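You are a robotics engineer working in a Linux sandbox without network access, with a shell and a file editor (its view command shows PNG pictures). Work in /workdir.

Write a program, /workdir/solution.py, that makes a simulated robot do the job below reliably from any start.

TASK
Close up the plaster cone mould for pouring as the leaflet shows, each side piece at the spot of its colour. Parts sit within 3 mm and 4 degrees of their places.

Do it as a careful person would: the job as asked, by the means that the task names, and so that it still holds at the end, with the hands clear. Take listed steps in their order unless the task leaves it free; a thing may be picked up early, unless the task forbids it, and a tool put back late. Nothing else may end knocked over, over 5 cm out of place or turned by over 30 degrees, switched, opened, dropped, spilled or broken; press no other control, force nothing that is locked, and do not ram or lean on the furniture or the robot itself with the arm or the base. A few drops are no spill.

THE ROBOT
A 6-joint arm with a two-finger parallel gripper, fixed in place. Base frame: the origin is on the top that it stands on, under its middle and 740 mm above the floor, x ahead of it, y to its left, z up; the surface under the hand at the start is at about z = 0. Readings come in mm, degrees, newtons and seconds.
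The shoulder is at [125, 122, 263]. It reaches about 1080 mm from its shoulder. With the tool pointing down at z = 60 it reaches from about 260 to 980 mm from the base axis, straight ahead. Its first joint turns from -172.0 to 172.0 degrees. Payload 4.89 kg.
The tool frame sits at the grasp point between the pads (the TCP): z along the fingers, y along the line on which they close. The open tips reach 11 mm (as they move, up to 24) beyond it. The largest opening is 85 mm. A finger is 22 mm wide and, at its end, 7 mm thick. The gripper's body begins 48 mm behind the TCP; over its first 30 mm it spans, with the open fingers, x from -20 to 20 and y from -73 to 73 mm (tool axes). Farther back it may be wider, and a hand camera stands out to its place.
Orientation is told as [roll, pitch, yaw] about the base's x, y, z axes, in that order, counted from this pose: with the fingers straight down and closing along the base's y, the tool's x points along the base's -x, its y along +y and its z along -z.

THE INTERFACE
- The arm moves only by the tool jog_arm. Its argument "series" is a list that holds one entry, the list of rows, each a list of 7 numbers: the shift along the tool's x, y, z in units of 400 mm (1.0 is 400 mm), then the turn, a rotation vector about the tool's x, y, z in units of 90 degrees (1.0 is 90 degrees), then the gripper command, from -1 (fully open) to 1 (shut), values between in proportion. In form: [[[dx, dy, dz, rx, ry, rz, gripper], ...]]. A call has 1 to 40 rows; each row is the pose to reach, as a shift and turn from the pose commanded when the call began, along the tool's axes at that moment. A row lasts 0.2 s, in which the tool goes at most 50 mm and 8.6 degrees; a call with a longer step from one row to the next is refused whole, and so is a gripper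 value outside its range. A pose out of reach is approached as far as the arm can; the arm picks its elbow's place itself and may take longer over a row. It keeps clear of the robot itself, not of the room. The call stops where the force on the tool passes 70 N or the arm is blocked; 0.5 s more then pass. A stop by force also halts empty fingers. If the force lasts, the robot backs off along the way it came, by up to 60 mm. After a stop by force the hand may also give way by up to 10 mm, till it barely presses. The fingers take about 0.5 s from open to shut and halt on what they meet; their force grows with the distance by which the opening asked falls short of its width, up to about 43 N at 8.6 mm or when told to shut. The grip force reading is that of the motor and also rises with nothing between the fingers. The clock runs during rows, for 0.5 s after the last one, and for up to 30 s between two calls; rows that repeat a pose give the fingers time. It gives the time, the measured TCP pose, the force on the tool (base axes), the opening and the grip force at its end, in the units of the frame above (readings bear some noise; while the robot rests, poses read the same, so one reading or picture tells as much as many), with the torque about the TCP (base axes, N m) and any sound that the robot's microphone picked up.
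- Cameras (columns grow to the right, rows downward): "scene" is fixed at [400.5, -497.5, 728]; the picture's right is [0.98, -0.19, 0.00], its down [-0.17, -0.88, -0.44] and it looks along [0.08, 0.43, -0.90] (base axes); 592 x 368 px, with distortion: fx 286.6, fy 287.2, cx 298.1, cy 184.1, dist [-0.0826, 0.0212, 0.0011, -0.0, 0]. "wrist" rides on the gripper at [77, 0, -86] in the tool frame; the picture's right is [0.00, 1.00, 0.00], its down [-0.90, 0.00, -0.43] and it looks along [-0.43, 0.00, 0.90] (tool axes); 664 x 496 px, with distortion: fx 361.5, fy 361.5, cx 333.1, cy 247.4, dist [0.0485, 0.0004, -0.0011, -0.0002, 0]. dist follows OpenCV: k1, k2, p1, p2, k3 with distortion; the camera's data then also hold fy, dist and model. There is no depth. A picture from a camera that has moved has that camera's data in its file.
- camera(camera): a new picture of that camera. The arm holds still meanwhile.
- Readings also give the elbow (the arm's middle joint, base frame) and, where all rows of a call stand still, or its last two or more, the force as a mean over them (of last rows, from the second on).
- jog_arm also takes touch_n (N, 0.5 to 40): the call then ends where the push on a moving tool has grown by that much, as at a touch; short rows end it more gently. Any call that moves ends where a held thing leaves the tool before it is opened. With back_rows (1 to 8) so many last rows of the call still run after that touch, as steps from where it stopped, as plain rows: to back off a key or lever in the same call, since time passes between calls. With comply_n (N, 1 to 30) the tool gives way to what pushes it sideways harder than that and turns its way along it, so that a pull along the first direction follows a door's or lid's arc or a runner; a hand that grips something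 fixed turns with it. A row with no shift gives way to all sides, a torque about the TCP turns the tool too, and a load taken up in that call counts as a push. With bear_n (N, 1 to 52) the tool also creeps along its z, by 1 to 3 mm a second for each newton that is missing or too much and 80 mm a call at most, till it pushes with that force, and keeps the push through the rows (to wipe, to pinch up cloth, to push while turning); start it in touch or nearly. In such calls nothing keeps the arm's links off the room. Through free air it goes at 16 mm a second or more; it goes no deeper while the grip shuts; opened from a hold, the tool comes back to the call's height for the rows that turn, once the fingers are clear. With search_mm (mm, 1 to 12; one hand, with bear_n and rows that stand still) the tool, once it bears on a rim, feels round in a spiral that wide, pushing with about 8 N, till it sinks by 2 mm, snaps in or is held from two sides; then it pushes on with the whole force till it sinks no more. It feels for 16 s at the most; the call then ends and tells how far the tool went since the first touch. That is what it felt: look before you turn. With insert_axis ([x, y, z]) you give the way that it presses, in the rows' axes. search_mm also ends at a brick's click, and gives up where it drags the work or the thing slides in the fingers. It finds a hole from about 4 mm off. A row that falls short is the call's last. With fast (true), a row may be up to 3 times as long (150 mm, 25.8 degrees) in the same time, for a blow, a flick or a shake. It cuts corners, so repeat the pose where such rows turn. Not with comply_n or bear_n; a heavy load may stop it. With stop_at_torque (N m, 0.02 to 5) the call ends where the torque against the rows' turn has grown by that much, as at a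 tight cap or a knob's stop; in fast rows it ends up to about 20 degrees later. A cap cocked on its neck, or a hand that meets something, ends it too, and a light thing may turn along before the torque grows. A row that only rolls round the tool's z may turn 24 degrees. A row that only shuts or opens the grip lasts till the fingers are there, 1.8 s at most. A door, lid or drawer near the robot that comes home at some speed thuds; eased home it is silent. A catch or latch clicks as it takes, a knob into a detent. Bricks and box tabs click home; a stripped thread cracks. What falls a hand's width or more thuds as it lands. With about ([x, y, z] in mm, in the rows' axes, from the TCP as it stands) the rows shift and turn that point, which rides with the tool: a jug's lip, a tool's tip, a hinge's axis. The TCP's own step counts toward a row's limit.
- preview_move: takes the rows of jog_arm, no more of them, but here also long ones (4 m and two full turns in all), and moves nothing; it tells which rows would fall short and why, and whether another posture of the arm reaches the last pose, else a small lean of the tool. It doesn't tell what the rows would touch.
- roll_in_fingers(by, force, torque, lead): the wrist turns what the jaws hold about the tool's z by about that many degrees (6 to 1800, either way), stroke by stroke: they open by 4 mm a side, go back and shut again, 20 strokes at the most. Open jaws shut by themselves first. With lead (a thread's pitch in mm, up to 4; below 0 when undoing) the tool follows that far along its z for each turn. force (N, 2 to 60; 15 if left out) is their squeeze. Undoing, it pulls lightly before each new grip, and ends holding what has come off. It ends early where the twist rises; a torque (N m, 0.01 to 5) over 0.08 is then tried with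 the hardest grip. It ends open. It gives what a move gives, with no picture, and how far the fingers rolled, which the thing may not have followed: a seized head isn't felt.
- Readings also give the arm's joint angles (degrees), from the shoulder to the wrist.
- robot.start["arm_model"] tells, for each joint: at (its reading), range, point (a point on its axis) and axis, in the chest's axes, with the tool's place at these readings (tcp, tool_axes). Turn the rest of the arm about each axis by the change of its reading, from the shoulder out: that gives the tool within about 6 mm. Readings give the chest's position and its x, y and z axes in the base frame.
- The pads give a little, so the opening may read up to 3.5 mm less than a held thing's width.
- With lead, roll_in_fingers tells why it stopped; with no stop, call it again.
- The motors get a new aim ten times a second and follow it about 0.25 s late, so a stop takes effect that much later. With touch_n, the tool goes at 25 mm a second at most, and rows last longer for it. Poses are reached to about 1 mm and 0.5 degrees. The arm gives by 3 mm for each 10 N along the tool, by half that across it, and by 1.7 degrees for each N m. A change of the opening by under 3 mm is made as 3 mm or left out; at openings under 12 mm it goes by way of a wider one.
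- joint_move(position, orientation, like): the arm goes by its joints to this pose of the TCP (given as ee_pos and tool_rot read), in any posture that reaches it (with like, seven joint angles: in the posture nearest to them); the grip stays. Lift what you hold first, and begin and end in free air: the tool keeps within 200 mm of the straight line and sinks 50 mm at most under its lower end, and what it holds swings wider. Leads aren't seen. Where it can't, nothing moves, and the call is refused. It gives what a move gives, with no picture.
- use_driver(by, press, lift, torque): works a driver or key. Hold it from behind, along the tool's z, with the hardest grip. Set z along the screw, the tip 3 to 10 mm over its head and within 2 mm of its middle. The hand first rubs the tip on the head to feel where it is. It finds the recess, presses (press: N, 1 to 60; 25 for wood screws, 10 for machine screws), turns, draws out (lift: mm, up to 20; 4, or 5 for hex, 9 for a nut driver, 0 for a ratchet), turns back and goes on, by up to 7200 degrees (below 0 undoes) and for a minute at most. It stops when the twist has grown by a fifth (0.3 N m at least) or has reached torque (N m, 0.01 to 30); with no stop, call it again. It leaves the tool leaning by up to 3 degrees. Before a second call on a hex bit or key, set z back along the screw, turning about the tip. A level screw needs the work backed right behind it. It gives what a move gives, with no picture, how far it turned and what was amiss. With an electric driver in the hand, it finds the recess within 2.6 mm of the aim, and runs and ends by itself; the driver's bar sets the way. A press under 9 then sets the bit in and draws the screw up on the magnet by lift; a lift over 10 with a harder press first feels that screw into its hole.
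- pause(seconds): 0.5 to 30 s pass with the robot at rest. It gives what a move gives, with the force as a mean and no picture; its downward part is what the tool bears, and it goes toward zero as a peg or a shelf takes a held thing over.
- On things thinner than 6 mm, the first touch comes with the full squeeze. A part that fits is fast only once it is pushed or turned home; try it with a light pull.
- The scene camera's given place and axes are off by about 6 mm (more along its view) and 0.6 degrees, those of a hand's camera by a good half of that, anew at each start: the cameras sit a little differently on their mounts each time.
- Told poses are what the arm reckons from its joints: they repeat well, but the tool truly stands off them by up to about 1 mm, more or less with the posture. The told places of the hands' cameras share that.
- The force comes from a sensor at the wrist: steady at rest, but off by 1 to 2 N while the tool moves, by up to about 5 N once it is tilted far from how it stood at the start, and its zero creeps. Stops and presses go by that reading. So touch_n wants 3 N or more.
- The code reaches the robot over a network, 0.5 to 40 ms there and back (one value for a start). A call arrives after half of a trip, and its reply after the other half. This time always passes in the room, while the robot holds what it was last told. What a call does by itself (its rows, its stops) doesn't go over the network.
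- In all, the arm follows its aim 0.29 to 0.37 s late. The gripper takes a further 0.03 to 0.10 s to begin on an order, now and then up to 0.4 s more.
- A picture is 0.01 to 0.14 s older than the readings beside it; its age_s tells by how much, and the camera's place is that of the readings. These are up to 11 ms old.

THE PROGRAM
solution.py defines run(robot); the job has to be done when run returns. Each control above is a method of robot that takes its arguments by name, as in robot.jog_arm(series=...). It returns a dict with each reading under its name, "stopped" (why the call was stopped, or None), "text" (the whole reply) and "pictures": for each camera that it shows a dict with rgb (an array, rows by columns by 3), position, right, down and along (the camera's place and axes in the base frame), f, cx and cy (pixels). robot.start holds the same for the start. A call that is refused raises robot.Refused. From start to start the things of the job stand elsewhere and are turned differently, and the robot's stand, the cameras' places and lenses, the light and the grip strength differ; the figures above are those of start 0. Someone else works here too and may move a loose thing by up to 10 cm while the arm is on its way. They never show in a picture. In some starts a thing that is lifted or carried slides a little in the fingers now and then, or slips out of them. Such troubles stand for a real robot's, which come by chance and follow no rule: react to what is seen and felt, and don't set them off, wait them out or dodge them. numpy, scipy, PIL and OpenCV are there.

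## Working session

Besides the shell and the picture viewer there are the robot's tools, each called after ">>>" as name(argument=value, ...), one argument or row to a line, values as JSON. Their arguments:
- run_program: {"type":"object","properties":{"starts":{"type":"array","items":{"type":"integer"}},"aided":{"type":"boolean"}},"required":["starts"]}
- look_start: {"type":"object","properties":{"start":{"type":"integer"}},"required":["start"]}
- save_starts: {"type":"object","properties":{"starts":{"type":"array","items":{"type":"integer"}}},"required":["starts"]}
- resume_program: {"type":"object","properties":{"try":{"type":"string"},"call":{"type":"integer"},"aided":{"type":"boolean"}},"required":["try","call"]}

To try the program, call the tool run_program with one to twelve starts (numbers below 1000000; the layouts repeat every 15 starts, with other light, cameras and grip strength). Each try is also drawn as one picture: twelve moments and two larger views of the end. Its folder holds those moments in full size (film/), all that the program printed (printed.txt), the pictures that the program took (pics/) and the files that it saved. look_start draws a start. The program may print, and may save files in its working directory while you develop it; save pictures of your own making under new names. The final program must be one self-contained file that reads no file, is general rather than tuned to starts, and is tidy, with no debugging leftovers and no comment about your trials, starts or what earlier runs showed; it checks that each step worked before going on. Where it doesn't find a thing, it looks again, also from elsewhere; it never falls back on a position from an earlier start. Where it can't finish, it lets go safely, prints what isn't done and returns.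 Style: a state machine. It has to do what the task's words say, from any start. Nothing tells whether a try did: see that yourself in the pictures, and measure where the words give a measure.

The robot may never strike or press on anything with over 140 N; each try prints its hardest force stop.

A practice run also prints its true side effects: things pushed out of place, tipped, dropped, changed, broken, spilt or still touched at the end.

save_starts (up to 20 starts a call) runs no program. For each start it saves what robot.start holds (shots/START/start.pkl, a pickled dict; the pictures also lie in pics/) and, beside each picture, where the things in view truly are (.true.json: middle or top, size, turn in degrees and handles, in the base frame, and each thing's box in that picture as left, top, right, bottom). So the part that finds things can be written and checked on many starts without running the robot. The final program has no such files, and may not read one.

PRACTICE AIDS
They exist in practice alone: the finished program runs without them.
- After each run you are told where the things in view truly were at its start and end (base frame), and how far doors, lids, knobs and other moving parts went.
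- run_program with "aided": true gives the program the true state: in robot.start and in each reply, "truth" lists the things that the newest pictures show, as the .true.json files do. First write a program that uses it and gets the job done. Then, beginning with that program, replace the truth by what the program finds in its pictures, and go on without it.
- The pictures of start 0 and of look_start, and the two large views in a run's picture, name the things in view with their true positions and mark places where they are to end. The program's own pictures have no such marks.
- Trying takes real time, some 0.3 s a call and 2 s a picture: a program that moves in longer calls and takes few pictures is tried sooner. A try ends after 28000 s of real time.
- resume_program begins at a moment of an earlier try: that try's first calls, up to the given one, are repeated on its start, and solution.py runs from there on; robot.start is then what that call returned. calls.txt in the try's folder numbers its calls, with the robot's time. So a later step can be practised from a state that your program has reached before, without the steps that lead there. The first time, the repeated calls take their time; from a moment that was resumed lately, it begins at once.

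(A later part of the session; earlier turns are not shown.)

```bash
cd /workdir; cat src/55_fit.py src/60_world.py
```

```text
# ---------------------------------------------------------------- fitting shapes to pictures

ON_TABLE = (30, 30, 0.6, 0.15, 0.15, 30)            # how free a pose is: mm along, degrees about x, y, z
LOOSE = (6, 6, 6, 8, 8, 8)
STEADY = (2, 2, 0.5, 0.1, 0.1, 1)
SETTLED = (1.5, 1.5, 0.3, 0.5, 0.5, 2)
MOUNT_PLAY = (4, 4, 4, 0.5, 0.5, 0.5)
NEAR, FAR = (4, 3, 2, 2), (10, 8, 6, 4, 3, 2, 2)    # how far a fit reaches for edges, round by round, in pixels
Match = collections.namedtuple("Match", "score share pose")


def fit(mesh, pose, views, play, reaches, others=(), calibrate=False):
    """Moves a mesh from pose till its edges lie on those in the views, and returns the new pose.
    With calibrate, the camera's mount is fitted along with it."""
    camera = views[0].camera
    stiffness = np.diag(1 / np.array(play + (MOUNT_PLAY if calibrate else (1e-4,) * 6)) ** 2)
    off_mount = inverse(camera.told_mount) @ camera.mount
    moved = np.r_[np.zeros(6), off_mount[:3, 3], rotvec_of(off_mount)] * calibrate
    for reach in reaches:
        pivot = carry(pose, mesh.middle)
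        rows, offsets, weights = [], [], []
        for view in views:
            outline = Outline(view, mesh, pose, others)
            if len(outline.edges) < 5:
                continue
            offset, strength = view.edges_across(outline.pixels, outline.normals, reach)
            local = carry(inverse(view.pose), outline.points)
            across = outline.normals * camera.focal / local[:, 2:]
            pull = np.c_[across, -(across * local[:, :2]).sum(axis=1) / local[:, 2]]
            pull_base = pull @ view.pose[:3, :3].T
            rows.append(np.c_[pull_base, np.radians(np.cross(outline.points - pivot, pull_base)),
                              -pull, -np.radians(np.cross(local, pull))])
            offsets.append(offset)
            weights.append(outline.weights[:, None] / 4 * strength ** 2 / (strength ** 2 + 8 ** 2))
        if not rows:
            break
        rows, offsets, weights = map(np.vstack, (rows, offsets, weights))
        step = np.zeros(12)
        for width in np.geomspace(0.6, 0.2, 8) * reach:
            errors = offsets - (rows @ step)[:, None]
            trust = weights / (1 + (errors / width) ** 2) ** 2
            chosen = trust.argmax(axis=1)[:, None]
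            trust, target = (np.take_along_axis(a, chosen, 1)[:, 0] for a in (trust, offsets))
            step = np.linalg.solve(rows.T @ (rows * trust[:, None]) + stiffness,
                                   rows.T @ (trust * target) - stiffness @ moved)
        moved += step
        pose = frame(pivot + step[:3], turn(step[3:6])) @ frame(-pivot) @ pose
        if calibrate:
            camera.mount = camera.mount @ frame(step[6:9], turn(step[9:]))
    return pose


def match(mesh, pose, view, others=()):
    """Scores a pose by the part of its expected edges that the view does show, less where a colour
    is amiss. share tells how much of the mesh is in sight."""
    outline = Outline(view, mesh, pose, others)
    if len(outline.edges) < 10:
        return Match(0.0, 0.0, pose)
    offset, strength = view.edges_across(outline.pixels, outline.normals, 2)
    found = (strength ** 2 / (strength ** 2 + 4 ** 2) * (np.abs(offset) < 1)).max(axis=1)
    points, tones = mesh.visible_patches(carry(inverse(pose), view.eye))
    shown = view.shows(carry(pose, points), others)
    points, tones = carry(pose, points[shown]), tones[shown]
    fits = view.tones[(tones, *view.index(points))]
    colours = [fits[tones == tone].mean() for tone in set(tones) - set(NEUTRAL_TONES) if (tones == tone).sum() > 12]
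    unseen = 0.85 if set(mesh.face_tones) - set(NEUTRAL_TONES) else 1.0
    colouring = min(1.0, 0.3 + 2 * np.mean(colours)) if colours else unseen
    return Match(np.average(found, weights=outline.weights) * colouring, outline.share, pose)


def stands_on_table(pose):
    return tilt_of(pose) < 2.5 and abs(pose[2, 3]) < 4


def levelled(mesh, pose):
    """The nearest pose upright on the table."""
    axes = rotation_onto(pose[:3, 2], Z) @ pose[:3, :3]
    return frame((carry(pose, mesh.middle) - axes @ mesh.middle) * (1, 1, 0), axes)


def unspun(pose):
    """The pose of a round thing, spun about its own z till its x lies level."""
    z = pose[:3, 2]
    x = unit(np.cross(Z, z)) if 3 < tilt_of(pose) < 177 else pose[:3, 0]
    return frame(pose[:3, 3], np.array([x, np.cross(z, x), z]).T)


def refit(mesh, pose, views, reaches, others=(), play=None):
    """Fits a thing to some views and scores it by all of them. Unless its play is given, a thing
    that stands on the table is held to it."""
    if not views:
        return Match(0.0, 0.0, pose)
    if play is None and stands_on_table(pose):
        pose, play = levelled(mesh, pose), ON_TABLE
    pose = fit(mesh, pose, views, play or LOOSE, reaches, others)
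    scores, shares = np.array([match(mesh, pose, view, others)[:2] for view in views]).T
    return Match(scores @ shares / max(shares.sum(), 1e-9), shares.max(), pose)


def best_shift(mesh, poses, view):
    """Of poses that differ by small shifts alone, the one whose edges and tones the view bears
    out best, with its score."""
    pose = poses[len(poses) // 2]
    eye = carry(inverse(pose), view.eye)
    edges, weights = mesh.visible_edges(eye, 130)
    points = carry(pose, mesh.points[edges])
    along = view.project(points + mesh.tangents[edges] @ pose[:3, :3].T) - view.project(points)
    ways = np.round(np.arctan2(along[:, 0], -along[:, 1]) / math.pi * EDGE_WAYS).astype(int) % EDGE_WAYS
    weights = weights * length(along)
    samples = [(points, ways, 2 * weights / weights.sum())]
    patches, tones = mesh.visible_patches(eye)
    for tone in set(tones):
        points = carry(pose, thinned(patches[tones == tone], 10))
        samples.append((points, np.full(len(points), EDGE_WAYS + tone), np.full(len(points), 0.05)))
    points, signs, weights = map(np.concatenate, zip(*samples))
    shifts = poses[:, None, :3, 3] - pose[:3, 3]
    scores = view.signs[(signs, *view.index(points + shifts))] @ weights / weights.sum()
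    return scores.max(), poses[scores.argmax()]


# ---------------------------------------------------------------- what is known of the table

FOUND, DOUBTFUL = 0.55, 0.42                        # scores above which a match holds, below which it fails
SEEN_IN_HAND = 0.62
WORK_AREA = (0, -330, 0)                            # where the search begins: in front of the leaflet


class Relief:
    """The heights of things over the table, on a grid."""
    CELL, HALF = 3.0, 1200

    def __init__(self, things):
        heights = np.zeros((round(2 * self.HALF / self.CELL),) * 2, np.float32)
        for thing in things:
            points = carry(thing.pose, thing.mesh.surface)
            np.maximum.at(heights, self.index(points), points[:, 2])
        self.heights = cv2.morphologyEx(heights, cv2.MORPH_CLOSE, np.ones((3, 3)))
        self.narrowed = cv2.erode(self.heights, np.ones((3, 3)))

    def index(self, points):
        cells = np.clip(points[..., :2] + self.HALF, 0, 2 * self.HALF - self.CELL) / self.CELL
        return cells[..., 0].astype(int), cells[..., 1].astype(int)

    def widened(self):
        layers = [self.heights]
        for k in range(30):
            shape = cv2.MORPH_RECT if k % 2 else cv2.MORPH_CROSS
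            layers.append(cv2.dilate(layers[-1], cv2.getStructuringElement(shape, (3, 3))))
        return np.array(layers)

    def highest(self, points, within):
        """The greatest height within a distance of each point."""
        layer = np.minimum(np.round(np.divide(within, self.CELL)), len(self.widened) - 1).astype(int)
        return self.widened[(layer, *self.index(points))]

    def rested(self, mesh, axes, middles):
        """The poses in which a mesh, so turned, comes to rest with its middle over these places."""
        points = np.vstack([thinned(mesh.corners, 40), thinned(mesh.surface, 40)]) @ axes.T
        poses = np.repeat(frame(axes=axes)[None], len(middles), axis=0)
        poses[:, :2, 3] = (middles - axes @ mesh.middle)[:, :2]
        under = self.narrowed[self.index(points + poses[:, None, :3, 3])] - points[:, 2]
        poses[:, 2, 3] = np.maximum(under.max(axis=1), -(mesh.corners @ axes[2]).min())
        return poses


class World:
    """The things with their poses; finds them in views and tells distances to them."""

    def __init__(self):
        self.stand = Thing("robot's stand", stand_mesh(), 360, {}, spacing=5)
        self.stand.put(frame())
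        self.leaflet = Thing("leaflet", leaflet_mesh(), 360, {}, leaflet_grips(), spacing=4)
        self.foot = Thing("foot", foot_mesh(), 360, {WHITE: 8000, PALE: 5000})
        self.parts = mould_parts()
        self.clutter = [Thing("block", block_mesh(), 90, {BROWN: 2000}),
                        *(Thing("plaster cone", cast_mesh(), 0, {WHITE: 800, PALE: 800}) for _ in range(2))]
        self.things = [self.stand, self.leaflet, self.foot, *self.parts, *self.clutter]
        self.footings = [np.zeros(2)]

    @property
    def mould(self):
        return [self.foot] + [part for part in self.parts if part.seated]

    def besides(self, *excepted):
        return [t for t in self.things if t.pose is not None and t not in excepted]

    def screens(self, thing):
        """The things that may hide this one."""
        return [t for t in self.besides(*(self.mould if thing is self.foot else [thing])) if t.sure]

    def shape_of(self, thing):
        """The mesh by which a thing is known in pictures: the foot's includes the parts on it."""
        return mould_mesh(*self.mould) if thing is self.foot else thing.mesh

    def measure(self, thing, views, reaches=FAR, play=None, guess=None):
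        """The match of a thing to some views, fitted from its known pose or from a guess."""
        return refit(self.shape_of(thing), thing.pose if guess is None else guess, views, reaches,
                     self.screens(thing), play)

    def put(self, thing, pose):
        if thing is self.foot:
            for part in self.mould[1:]:
                part.put(pose @ inverse(thing.pose) @ part.pose)
        thing.put(pose)

    def clearance(self, balls, things):
        """The least gap between balls (x, y, z, radius) and things, up to 40."""
        gap = 40.0
        for thing in things:
            near = balls[length(balls[:, :3] - thing.middle) < thing.mesh.radius + balls[:, 3] + gap]
            if len(near):
                distances = thing.mesh.tree.query(carry(inverse(thing.pose), near[:, :3]),
                                                  distance_upper_bound=near[:, 3].max() + max(gap, 0))[0]
                gap = min(gap, (distances - near[:, 3]).min())
        return gap

    def outside(self):
        """A function that tells how far points lie outside the part of the table on which things
        have been seen to stand."""
        sides = ConvexHull(self.footings, qhull_options="QJ").equations
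        return lambda points: (points[..., :2] @ sides[:, :2].T + sides[:, 2]).max(axis=-1)

    def is_over_bare_table(self, thing, pose):
        return Relief(self.besides(thing)).highest(carry(pose, thing.mesh.surface), 3).max() == 0

    def error_of(self, part):
        """How far a part is from its place in the mould, in mm and in degrees."""
        off = inverse(self.foot.pose @ part.seat) @ part.pose
        yaw = (bearing(off[:3, 0]) + part.period / 2) % part.period - part.period / 2 if part.period else 0
        return np.array([length(carry(off, part.mesh.middle) - part.mesh.middle), math.hypot(yaw, tilt_of(off))])

    def seeds(self, thing, view):
        """The pixels in the middle of those patches of a thing's tones that nothing else explains."""
        for tone, least in thing.cues.items():
            mask = view.tones[tone].copy()
            for other in self.screens(thing) if tone in NEUTRAL_TONES else [self.leaflet] * self.leaflet.sure:
                mask &= cv2.dilate(view.silhouette(other.mesh, other.pose).astype(np.uint8), np.ones((5, 5))) == 0
            closed = cv2.morphologyEx(mask.astype(np.uint8), cv2.MORPH_CLOSE, np.ones((3, 3)))
            for patches in (closed, cv2.morphologyEx(closed, cv2.MORPH_OPEN, np.ones((6, 6)))):
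                _, _, stats, middles = cv2.connectedComponentsWithStats(patches)
                for area, pixel in zip(stats[1:, cv2.CC_STAT_AREA], middles[1:]):
                    scale = view.pixel_size(view.on_level(pixel, thing.mesh.middle[2]))
                    if scale < 2.2 and least < area * scale ** 2 < 5 * thing.mesh.radius ** 2:
                        yield pixel

    def search(self, thing, view, effort, hints=()):
        """The best match for a thing anywhere in a view, also round the points given as hints."""
        others, mesh = self.screens(thing), self.shape_of(thing)
        relief = Relief([t for t in others if t in self.mould or effort and t not in (self.stand, self.leaflet)])
        offsets = disc_grid(min(mesh.radius, 50), 3.5)
        pixels, trials = [], []
        for pixel in (*self.seeds(thing, view), *map(view.project, hints)):
            if any(length(pixel - other) < 8 for other in pixels):
                continue
            pixels.append(pixel)
            for axes in thing.attitudes(effort):
                middle = view.on_level(pixel, mesh.middle[2])
                middle = view.on_level(pixel, carry(relief.rested(mesh, axes, middle[None])[0], mesh.middle)[2])
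                trials.append(best_shift(mesh, relief.rested(mesh, axes, middle + offsets), view))
        trials.sort(key=lambda trial: -trial[0])
        matches = [refit(mesh, pose, [view], (6, 5, 4, 3, 2, 2), others) for _, pose in trials[:(5, 10, 25)[effort]]]
        best = max((m for m in matches if m.share > 0.75), key=lambda m: m.score, default=Match(0, 0, None))
        return self.best_turn(thing, best, [view]) if best.score > DOUBTFUL else best

    def best_turn(self, thing, seen, views):
        """The best of a match and those of its quarter turns that have much the same outline."""
        rivals = [self.measure(thing, views, NEAR, None, seen.pose @ frame(axes=turn(Z * yaw))) for yaw in thing.lookalikes]
        return max([seen, *rivals], key=lambda m: m.score)

    def find(self, thing, view, effort=0, hints=()):
        """Searches a view and notes the thing's pose if it is there."""
        best = self.search(thing, view, effort, hints)
        if best.score > FOUND:
            self.put(thing, best.pose)
            if stands_on_table(best.pose):
                self.footings.append(thing.middle[:2])
        return best.score > FOUND

    def find_leaflet(self, views):
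        """Lays the leaflet's board over the white in the views, from coarse to fine, and fits its edges."""
        board = np.array([(x, -96.5 + 150.5 * t, 4 + 261 * t)
                          for x in np.linspace(-200, 200, 9) for t in np.linspace(0.04, 0.96, 6)])
        front, mesh, camera = unit([0, -261, 150.5]), self.leaflet.mesh, views[0].camera

        def best_place(yaw, places):
            axes, cover = turn(Z * yaw), 0
            points = places[:, None] + board @ axes.T
            for view in views:
                towards = view.eye - points
                areas = np.maximum(towards @ axes @ front, 0) / length(towards) ** 3
                cover = cover + (view.paper[view.index(points)] * areas).sum(axis=1)
            return cover.max(), yaw, tuple(places[cover.argmax()])

        trials = [best_place(yaw, disc_grid(900, 35)) for yaw in range(0, 360, 8)]
        for most, spin, step in ((6, 3, 12), (3, 1, 4)):
            trials = [max(best_place(yaw + k * spin, place + disc_grid(4 * step, step)) for k in range(-2, 3))
                      for _, yaw, place in sorted(trials)[-most:]]
        _, yaw, place = max(trials)
        mount = camera.mount
        pose = fit(mesh, frame(place, turn(Z * yaw)), views, ON_TABLE, (20, 16, 12, *FAR), calibrate=True)
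        seen = refit(mesh, pose, views, NEAR)
        if seen.score < DOUBTFUL or seen.share < 0.3:
            camera.mount = mount
            return False
        self.leaflet.put(seen.pose)
        return True

    def review(self, view, *excepted):
        """Checks the things that a view shows well, and looks for those that aren't where they were.
        Tells whether any has moved."""
        moved = False
        for thing in self.besides(self.stand, self.leaflet, *self.mould[1:], *excepted):
            before = thing.middle
            seen = match(self.shape_of(thing), thing.pose, view, self.screens(thing))
            if seen.share < 0.7 or view.pixel_size(before) > 1.8 or thing.sure and seen.score > FOUND:
                continue
            seen = self.measure(thing, [view])
            if seen.score > FOUND:
                self.put(thing, seen.pose)
            elif seen.score < DOUBTFUL:
                thing.sure = False
                self.find(thing, view)
            moved |= length(thing.middle - before) > 8
        return moved
```

```bash
cd /workdir; cat src/70_arm.py src/75_pilot.py
```

```text
# ---------------------------------------------------------------- the arm

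UPPER_ARM, FOREARM, SIDE_STEP, WRIST_LINK, HAND_LENGTH = 425.0, 392.0, 134.0, 100.0, 242.0
HOUSING_OFFSET, HOUSING_RADIUS = 145.0, 70.0
MAST = np.array([-80.0, -168.0, 0.0])
POSTURE_LIMITS = np.array([(-108, 122), (150, 1000), (-200, 800), (-40, 70), (-55, 55), (-168, 168)]).T
TOOL_DOWN = np.diag([-1.0, 1.0, -1.0])


class Halted(Exception):
    """A step could not be carried through."""


def straight(start, goal, spacing=8.0):
    """Poses on the straight line between two poses, without the first."""
    shift, spin = goal[:3, 3] - start[:3, 3], rotvec_of(goal @ inverse(start))
    n = math.ceil(max(length(shift) / spacing, length(spin) / spacing * 3, 1))
    return [frame(start[:3, 3] + shift * k / n, turn(spin * k / n) @ start[:3, :3]) for k in range(1, n + 1)]


class Arm:
    """Kinematics and moves. A posture is the swing of the first joint, the wrist's reach and
    height from the shoulder, and the hand's pitch, sideways tilt and roll."""

    def __init__(self, robot):
        self.robot = robot
        self.shoulder = np.add(robot.start["chest position"], robot.start["arm_model"]["point"][0])
        self.read(robot.start)
        self.asked_opening = FULL_OPENING
        self.camera = Camera(robot.start["pictures"]["wrist"], self.tool)

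    def read(self, reply):
        axes = Rotation.from_euler("xyz", reply["tool_rot"], degrees=True).as_matrix() @ TOOL_DOWN
        self.tool = frame(reply["ee_pos"], axes)
        self.opening = reply["grip_width"]
        self.stopped = reply.get("stopped")

    def look(self):
        picture = self.robot.camera(camera="wrist")["pictures"]["wrist"]
        return View(self.camera, picture, self.tool[:3, 3], self.opening)

    def posture_of(self, tool):
        x, _, z = tool[:3, :3].T
        wrist = tool[:3, 3] - HAND_LENGTH * z - self.shoulder
        swing = bearing(wrist) - math.degrees(math.asin(SIDE_STEP / max(math.hypot(*wrist[:2]), SIDE_STEP)))
        out, left = heading(swing), heading(swing + 90)
        pitch = math.atan2(z @ out, -z[2])
        link = out * math.cos(pitch) + Z * math.sin(pitch)
        angles = pitch, math.asin(max(-1, min(1, z @ left))), math.atan2(tool[:3, 1] @ link, -link @ x)
        return np.array([swing, wrist @ out, wrist[2], *np.degrees(angles)])

    def tool_at(self, posture):
        swing, reach, height, pitch, tilt, roll = posture
        axes = turn(Z * swing) @ turn(-Y * pitch) @ turn(X * tilt) @ TOOL_DOWN @ turn(Z * roll)
        wrist = self.shoulder + heading(swing) * reach + heading(swing + 90) * SIDE_STEP + Z * height
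        return frame(wrist + HAND_LENGTH * axes[:, 2], axes)

    @staticmethod
    def joints_at(posture):
        """The elbow and the forearm's end, from the shoulder, in the plane of the swing."""
        _, reach, height, pitch = posture[:4]
        wrist = np.array([reach, 0, height]) - WRIST_LINK * heading(pitch)[[0, 2, 1]]
        span = length(wrist)
        rise = math.acos(min(1, (UPPER_ARM ** 2 + span ** 2 - FOREARM ** 2) / (2 * UPPER_ARM * span)))
        return turn(-Y * math.degrees(rise)) @ wrist * UPPER_ARM / span, wrist

    def leeway(self, tool):
        """By about how many mm a pose is within the arm's reach and clear of the robot's body and mast."""
        posture = self.posture_of(tool)
        swing, reach, height, pitch = posture[:4]
        elbow, wrist = self.joints_at(posture)
        mast = turn(-Z * swing) @ (MAST - self.shoulder)
        return min(length(wrist) - 200, 808 - length(wrist),
                   2 * (np.diff([POSTURE_LIMITS[0], posture, POSTURE_LIMITS[1]], axis=0)).min(),
                   wrist[0] - np.interp(wrist[2], (-100, 0, 80, 200), (180, 170, 140, 85)),
                   max(height - 350, reach - 240 + 1.3 * pitch),
                   max(2 * (swing + 105.5), reach - 395),
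                   max(mast[0], math.hypot(max(elbow[0] - mast[0], 0), min(mast[1] - 24, 0)) - 104))

    def reaches(self, tool):
        return self.leeway(tool) > 0

    def links(self, tool):
        """Balls (x, y, z, radius) that cover the arm; the first is the shoulder's housing."""
        posture = self.posture_of(tool)
        elbow, wrist = self.joints_at(posture)
        parts = np.arange(1, 9)[:, None] / 8
        middles = np.vstack([Y * HOUSING_OFFSET, wrist + Y * 30, wrist + Y * SIDE_STEP,
                             elbow * parts + Y * 138, wrist + (elbow - wrist) * parts])
        return np.c_[carry(frame(self.shoulder, turn(Z * posture[0])), middles),
                     [HOUSING_RADIUS, 62, 62] + [60] * 8 + [52] * 8]

    def stretched(self, tool):
        """The same pose, but with the arm reaching well out."""
        return self.tool_at(np.maximum(self.posture_of(tool), (-180, 500, -999, -180, -180, -180)))

    def swept(self, start, goal):
        """Poses between two poses, even in posture, without the first."""
        first, last = self.posture_of(start), self.posture_of(goal)
        change = np.abs(last - first)
        way = math.radians(change[0]) * (max(first[1], last[1]) + 150) + change[1] + change[2]
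        n = math.ceil(max(way / 8, (change[0] + change[3:].sum()) / 2, 1))
        return [self.tool_at(first + (last - first) * k / n) for k in range(1, n + 1)]

    def run_along(self, path, pace, rest=0, **options):
        """Runs along closely spaced poses, by pace mm a row at most, and rests for some rows at
        the end. Tells whether it got there; if not, stopped tells why."""
        path = list(path)
        while path:
            path[:1] = straight(self.tool, path[0], min(pace / 2, 8))
            here, rows, last, ahead = inverse(self.tool), [], np.zeros(6), np.zeros(6)
            while path and len(rows) < 38 - rest and length(ahead[3:]) < 150:
                aim = path.pop(0)
                row = np.r_[carry(here, aim[:3, 3]), rotvec_of(here @ aim)]
                if length((row - last)[:3]) > pace or length((row - last)[3:]) > min(8.3, pace / 3 + 2):
                    rows, last = rows + [ahead], ahead
                ahead = row
            rows += [ahead] * (1 if path else 1 + rest)
            grip = 1 - 2 * self.asked_opening / FULL_OPENING
            series = [[*(row[:3] / 400).tolist(), *(row[3:] / 90).tolist(), grip] for row in rows]
            try:
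                self.read(self.robot.jog_arm(series=[series], **options))
            except self.robot.Refused as refusal:
                self.stopped = f"a move was refused: {refusal}"
            if length((aim - self.tool)[:3, 3]) > 8 or length(rotvec_of(aim @ inverse(self.tool))) > 4:
                self.stopped = self.stopped or "the arm fell short of its goal"
            if self.stopped:
                return False
        return True

    def follow(self, path, pace=40.0):
        if not self.run_along(path, pace):
            raise Halted(self.stopped)

    def go(self, goal, pace=40.0):
        self.follow(straight(self.tool, goal, min(pace / 2, 8)), pace)

    def feel(self, goal, touch, pace=4.0):
        """Goes straight towards goal till it touches something; tells whether it got there."""
        return self.run_along(straight(self.tool, goal, pace / 2), pace, touch_n=touch)

    def settle(self, goal, within=0.3):
        """Goes to goal, and again while the joints' friction leaves it aside of it."""
        for _ in range(4):
            self.go(goal, 12)
            if length((goal - self.tool)[:2, 3]) < within:
                break

    def set_fingers(self, opening):
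        self.asked_opening = float(np.clip(opening, 0, FULL_OPENING))
        self.run_along([self.tool], 10, rest=2)


# ---------------------------------------------------------------- planning the moves

CARRY_HEIGHT = 13                                   # a part is carried low, so that a slip does no harm
SAFE_GAPS = (16, 16, 4)                             # for the hand, the arm and the shoulder's housing
LEG = 14                                            # how many poses of a route are run between two looks
Move = collections.namedtuple("Move", "grip opening base target stages")


def hand_at(tool, opening):
    balls = hand_balls(round(min(opening, FULL_OPENING)))
    return np.c_[carry(tool, balls[:, :3]), balls[:, 3]]


def grip_depth(mesh, grip):
    """How far a thing reaches in between the fingers."""
    points = carry(inverse(grip.tool), mesh.surface)
    return tip_reach(grip.width) - points[np.abs(points[:, 0]) < 14, 2].min()


class Pilot:
    """Plans and makes the moves of the empty hand, and chooses grips."""

    def __init__(self, arm, world):
        self.arm, self.world = arm, world

    def gaps(self, tool, opening, things):
        """The least gaps between things and the hand, the arm, and the shoulder's housing."""
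        links, loose = self.arm.links(tool), [t for t in things if t is not self.world.stand]
        return np.array([self.world.clearance(hand_at(tool, opening), things),
                         self.world.clearance(links[1:], loose), self.world.clearance(links[:1], loose)])

    def gap(self, tool, opening, things):
        return self.gaps(tool, opening, things).min()

    def way_to(self, goal):
        """A path up, over and down to goal that is in reach and clear of all things, or None."""
        arm, things = self.arm, self.world.besides()
        opening = max(arm.opening, arm.asked_opening)
        least = np.min([SAFE_GAPS, *(self.gaps(pose, opening, things) - 2 for pose in (arm.tool, goal))], axis=0)
        for height in (170, 240, 320, 400):
            up, over = (shifted(pose, Z * max(0, height - pose[2, 3])) for pose in (arm.tool, goal))
            for via in ([], [arm.stretched(up), arm.stretched(over)]):
                corners = [up, *via, over]
                path = (straight(arm.tool, up) + [pose for a, b in zip(corners, corners[1:]) for pose in arm.swept(a, b)]
                        + straight(over, goal))
                if (all(map(arm.reaches, path[6::3]))
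                        and all((self.gaps(pose, opening, things) >= least).all() for pose in path[::3])):
                    return path
        return None

    def travel(self, goal):
        path = self.way_to(goal)
        if path is None:
            raise Halted("there is no clear way")
        self.arm.follow(path)

    def look_at(self, target, distance, side=None, slope=70):
        """Takes a view of a point, looking towards the bearing side if it can; None if no place allows it."""
        arm, leaflet, poses = self.arm, self.world.leaflet, []
        now, to_leaflet = arm.posture_of(arm.tool), inverse(leaflet.pose)
        surroundings = carry(to_leaflet, target + disc_grid(70, 35))
        for azimuth, elevation in itertools.product(range(0, 360, 20), (85, 70, 57, 45, 35)):
            along = heading(azimuth) * math.cos(math.radians(elevation)) - Z * math.sin(math.radians(elevation))
            right, eye = heading(azimuth + 90), target - along * distance
            tool = frame(eye, np.array([right, np.cross(along, right), along]).T) @ inverse(arm.camera.mount)
            if tool[2, 3] < 140 or not arm.reaches(tool):
                continue
            cost = abs(elevation - slope) + tilt_of(tool @ frame(axes=TOOL_DOWN)) / 4
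            cost += np.abs(arm.posture_of(tool) - now)[[0, 5]].sum() / 15
            cost += 0 if side is None else abs(wrapped(azimuth - side)) / 2
            cost += 150 * leaflet.mesh.hides(carry(to_leaflet, eye), surroundings).mean()
            poses.append((cost, tool))
        free = (tool for _, tool in sorted(poses, key=lambda pose: pose[0])
                if (self.gaps(tool, FULL_OPENING, self.world.besides()) >= SAFE_GAPS).all())
        for path in filter(None, map(self.way_to, itertools.islice(free, 15))):
            arm.asked_opening = FULL_OPENING
            arm.run_along(path, 40)
            return arm.look()
        return None

    def strain(self, tool):
        """How awkward a pose is; infinite if it is out of reach."""
        if self.arm.leeway(tool) < 3:
            return math.inf
        return angle_between(tool[:3, 2], -Z) + max(0, abs(self.arm.posture_of(tool)[5]) - 145)

    def has_room(self, tool, grip, opening, near, far, margin):
        """Whether the open hand can come to tool along its z, and shut there. It may pass closely
        by the things near, and keeps margin from the things far."""
        shut = hand_at(tool, grip.width)
        if (shut[:, 2] - shut[:, 3]).min() < 2:
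            return False
        return all(self.arm.reaches(pose) and self.gap(pose, opening, near) > 1 and self.gap(pose, opening, far) > margin
                   for pose in (backed(tool, back) for back in (0, 10, 22, 40, 70, 100)))

    def room_for_leaflet(self):
        """The least shift of the leaflet, back and then along, that takes it clear of the turning
        shoulder without touching other things: its poses on the way, none if it had best stay."""
        world, leaflet = self.world, self.world.leaflet
        ring = np.array([self.arm.shoulder + heading(swing + 90) * HOUSING_OFFSET
                         for swing in np.arange(*POSTURE_LIMITS[:, 0], 3)])
        low = leaflet.mesh.surface[leaflet.mesh.surface[:, 2] < 110][::4]

        def pinch(pose):
            return max(0, 12 + HOUSING_RADIUS - leaflet.mesh.tree.query(carry(inverse(pose), ring))[0].min())

        def is_free(pose):
            return world.clearance(np.c_[carry(pose, low), np.zeros(len(low))], world.besides(leaflet)) > 8

        choices = [(10 * pinch(leaflet.pose) - 15, [])]
        for back, side in itertools.product(range(0, 51, 10), (1, -1)):
            corner = leaflet.pose @ frame(Y * back)
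            poses = (corner @ frame(X * side * along) for along in range(10, 91, 10))
            choices += [(10 * pinch(pose) + length((pose - corner)[:3, 3]) + 2 * back, [corner, pose])
                        for pose in itertools.takewhile(is_free, poses)]
        return min(choices, key=lambda choice: choice[0])[1]

    def seat_goals(self, part):
        return [(self.world.foot, part.seat @ frame(axes=turn(Z * yaw)), part.stages)
                for yaw in range(0, 360, part.period or 15)]

    def parking_goals(self, part, tilt):
        """Poses, so tilted, on free places of the table near the part and the foot."""
        world, mesh = self.world, part.mesh
        places = part.middle * (1, 1, 0) + disc_grid(330, 22)
        relief, outside = Relief(world.besides(part)), world.outside()
        room = sum((relief.highest(places, within) == 0) * 1 for within in range(30, 91, 10))
        reach = length((places - self.arm.shoulder)[:, :2])
        costs = (np.abs(length((places - part.middle)[:, :2]) - 70) + length(places - world.foot.middle) / 2 - 45 * room
                 + 4 * np.maximum(outside(places) + 45, 0) + 2 * np.maximum(np.abs(reach - 540) - 150, 0))
        costs[(room * 10 + 20 < mesh.radius - 10) | (length((places - part.middle)[:, :2]) < 45)] = math.inf
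        goals = []
        for _ in range(3):
            place = places[costs.argmin()]
            costs[length(places - place) < 80] = math.inf
            for yaw, spin in itertools.product(range(0, 360, 20), range(0, part.period if tilt else 0, 90) or [0]):
                axes = turn(Z * yaw) @ turn(X * tilt) @ turn(Z * spin)
                at = (place - axes @ mesh.middle) * (1, 1, 0) - Z * (mesh.corners @ axes[2]).min()
                goals.append((world.stand, frame(at, axes), [Z * CARRY_HEIGHT]))
        return goals

    def moves(self, part, goals, margin, spare, failures):
        """The moves that take a part to one of the goals, the easiest first. The fingers open by
        spare; failures counts how often each grip has come to nothing."""
        world, picks, pairs = self.world, [], []
        seating = goals[0][0] is world.foot
        for grip in part.grips:
            if grip.seats or not seating:
                in_sight = carry(inverse(grip.tool), part.mesh.middle)[0]
                cost = grip.cost + self.strain(part.pose @ grip.tool) - 0.3 * in_sight + 12 * failures[id(grip)]
                if cost < math.inf:
                    picks.append((cost, grip))
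        picks = (pick for pick in sorted(picks, key=lambda pick: pick[0])
                 if self.has_room(part.pose @ pick[1].tool, pick[1], pick[1].width + spare,
                                  [part], world.besides(part), margin))
        for cost, grip in itertools.islice(picks, 150):
            roll = self.arm.posture_of(part.pose @ grip.tool)[5]
            for base, target, stages in goals:
                tool = base.pose @ target @ grip.tool
                if tool[2, 2] < -0.15:
                    total = cost + self.strain(tool) + abs(self.arm.posture_of(tool)[5] - roll) / 20
                    if total < math.inf:
                        pairs.append((total, Move(grip, min(grip.width + spare, FULL_OPENING), base, target, stages)))
        near = [t for t in world.mould if t is not part] if seating else []
        for _, move in sorted(pairs, key=lambda pair: pair[0])[:400]:
            tools = [move.base.pose @ shifted(move.target, stage) @ move.grip.tool for stage in (0, move.stages[0])]
            if all(self.has_room(tool, move.grip, move.grip.width + 12, near, world.besides(part, *near), margin)
                   for tool in tools):
                yield move


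class Route:
    """The way of a held part from one pose to another: round things rather than over them, as low
    as they allow, and away from the table's edge."""
    STEP = 14

    def __init__(self, pilot, part, hold, width, goal):
        self.arm, self.world, self.mesh, self.hold = pilot.arm, pilot.world, part.mesh, hold
        self.start, self.goal = part.pose, goal
        self.ends = carry(self.start, self.mesh.middle), carry(goal, self.mesh.middle)
        self.relief, self.outside = Relief(self.world.besides(part)), self.world.outside()
        body = np.vstack([thinned(self.mesh.corners, 80), thinned(self.mesh.surface, 120)])
        hand = hand_at(inverse(hold), width)
        self.body = len(body)
        self.points = np.vstack([body] + [hand[:, :3]] * 3) - self.mesh.middle
        self.widths, self.depths = (np.concatenate([np.zeros(len(body))] + [hand[:, 3] * part for part in parts])
                                    for parts in ((0.5, 0.85, 1), (1, 0.87, 0.53)))
        change = goal @ inverse(self.start)
        quaternion = Rotation.from_matrix(change[:3, :3]).as_quat()
        yaw = math.degrees(2 * math.atan2(quaternion[2], quaternion[3]))
        self.tipping = rotvec_of(turn(-Z * yaw) @ change[:3, :3])
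        first, last = (self.arm.posture_of(pose @ inverse(hold)) for pose in (self.start, goal))
        by_joints = (last[0] - first[0]) - (last[5] - first[5])
        self.yaw = by_joints + wrapped(yaw - by_joints)

    def pose_over(self, place, margin):
        """The part's lowest safe pose over a place, and how high above the table that is."""
        gone, left = (length((place - end)[:2]) for end in self.ends)
        progress = min(1, max(0, (gone + 1e-3) / (gone + left + 1e-3) - 0.08) / 0.75)
        axes = turn(Z * self.yaw * progress) @ turn(self.tipping * progress) @ self.start[:3, :3]
        points = self.points @ axes.T + place * (1, 1, 0)
        under = self.relief.highest(points, self.widths + min(margin, gone / 3, 3 + left / 3))
        z = (under + self.depths - points[:, 2]).max() + CARRY_HEIGHT
        return frame([*place[:2], z] - axes @ self.mesh.middle, axes), z + points[:self.body, 2].min()

    def passable(self, pose, margin):
        tool = pose @ inverse(self.hold)
        return self.arm.leeway(tool) > margin and self.world.clearance(self.arm.links(tool), [self.world.leaflet]) > margin

    def places(self):
        """The cheapest chain of grid places, searched from the goal back to the start."""
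        start, goal = (end * (1, 1, 0) for end in self.ends)

        def place_of(cell):
            return goal + self.STEP * np.array([*cell, 0])

        @functools.lru_cache(maxsize=None)
        def height_at(cell):
            place = place_of(cell)
            if length(place - start) + length(place - goal) > length(goal - start) + 400:
                return None
            pose, height = self.pose_over(place, 14)
            return height if self.passable(pose, 2) else None

        queue, came_from = [(0, 0, (0, 0), (0, 0), 0)], {}
        while queue:
            _, cost, cell, before, height = heapq.heappop(queue)
            if cell in came_from:
                continue
            came_from[cell] = before
            if length(place_of(cell) - start) < self.STEP * 1.2:
                chain = [start]
                while cell != (0, 0):
                    chain.append(place_of(cell))
                    cell = came_from[cell]
                return np.array(chain + [goal])
            for step in itertools.product((-1, 0, 1), repeat=2):
                ahead = cell[0] + step[0], cell[1] + step[1]
                if ahead not in came_from and (level := height_at(ahead)) is not None:
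                    place = place_of(ahead)
                    rate = 1 + (level - CARRY_HEIGHT) / 12 + max(0, self.outside(place) + 25) / 20
                    total = cost + rate * self.STEP * math.hypot(*step) + 2 * abs(level - height)
                    heapq.heappush(queue, (total + length(place - start), total, ahead, cell, level))
        return None

    def poses(self):
        """Closely spaced poses along the way, or None if there is none."""
        chain = self.places()
        if chain is None:
            return None
        for _ in range(3):
            chain[1:-1] = (chain[:-2] + 2 * chain[1:-1] + chain[2:]) / 4
        n = max(3, math.ceil((abs(self.yaw) + length(self.tipping)) / 3 / (len(chain) - 1)))
        places = [a + (b - a) * k / n for a, b in zip(chain, chain[1:]) for k in range(n)] + [chain[-1]]
        poses = [self.pose_over(place, 6)[0] for place in places]
        heights = np.array([carry(pose, self.mesh.middle)[2] for pose in poses])
        lifts = ndimage.maximum_filter1d(heights, 5) - heights
        corners = [self.start] + [shifted(pose, Z * lift) for pose, lift in zip(poses, lifts)] + [self.goal]
        way = [pose for a, b in zip(corners, corners[1:]) for pose in straight(a, b, 6)]
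        return way if all(self.passable(pose, -5) for pose in way) else None
```

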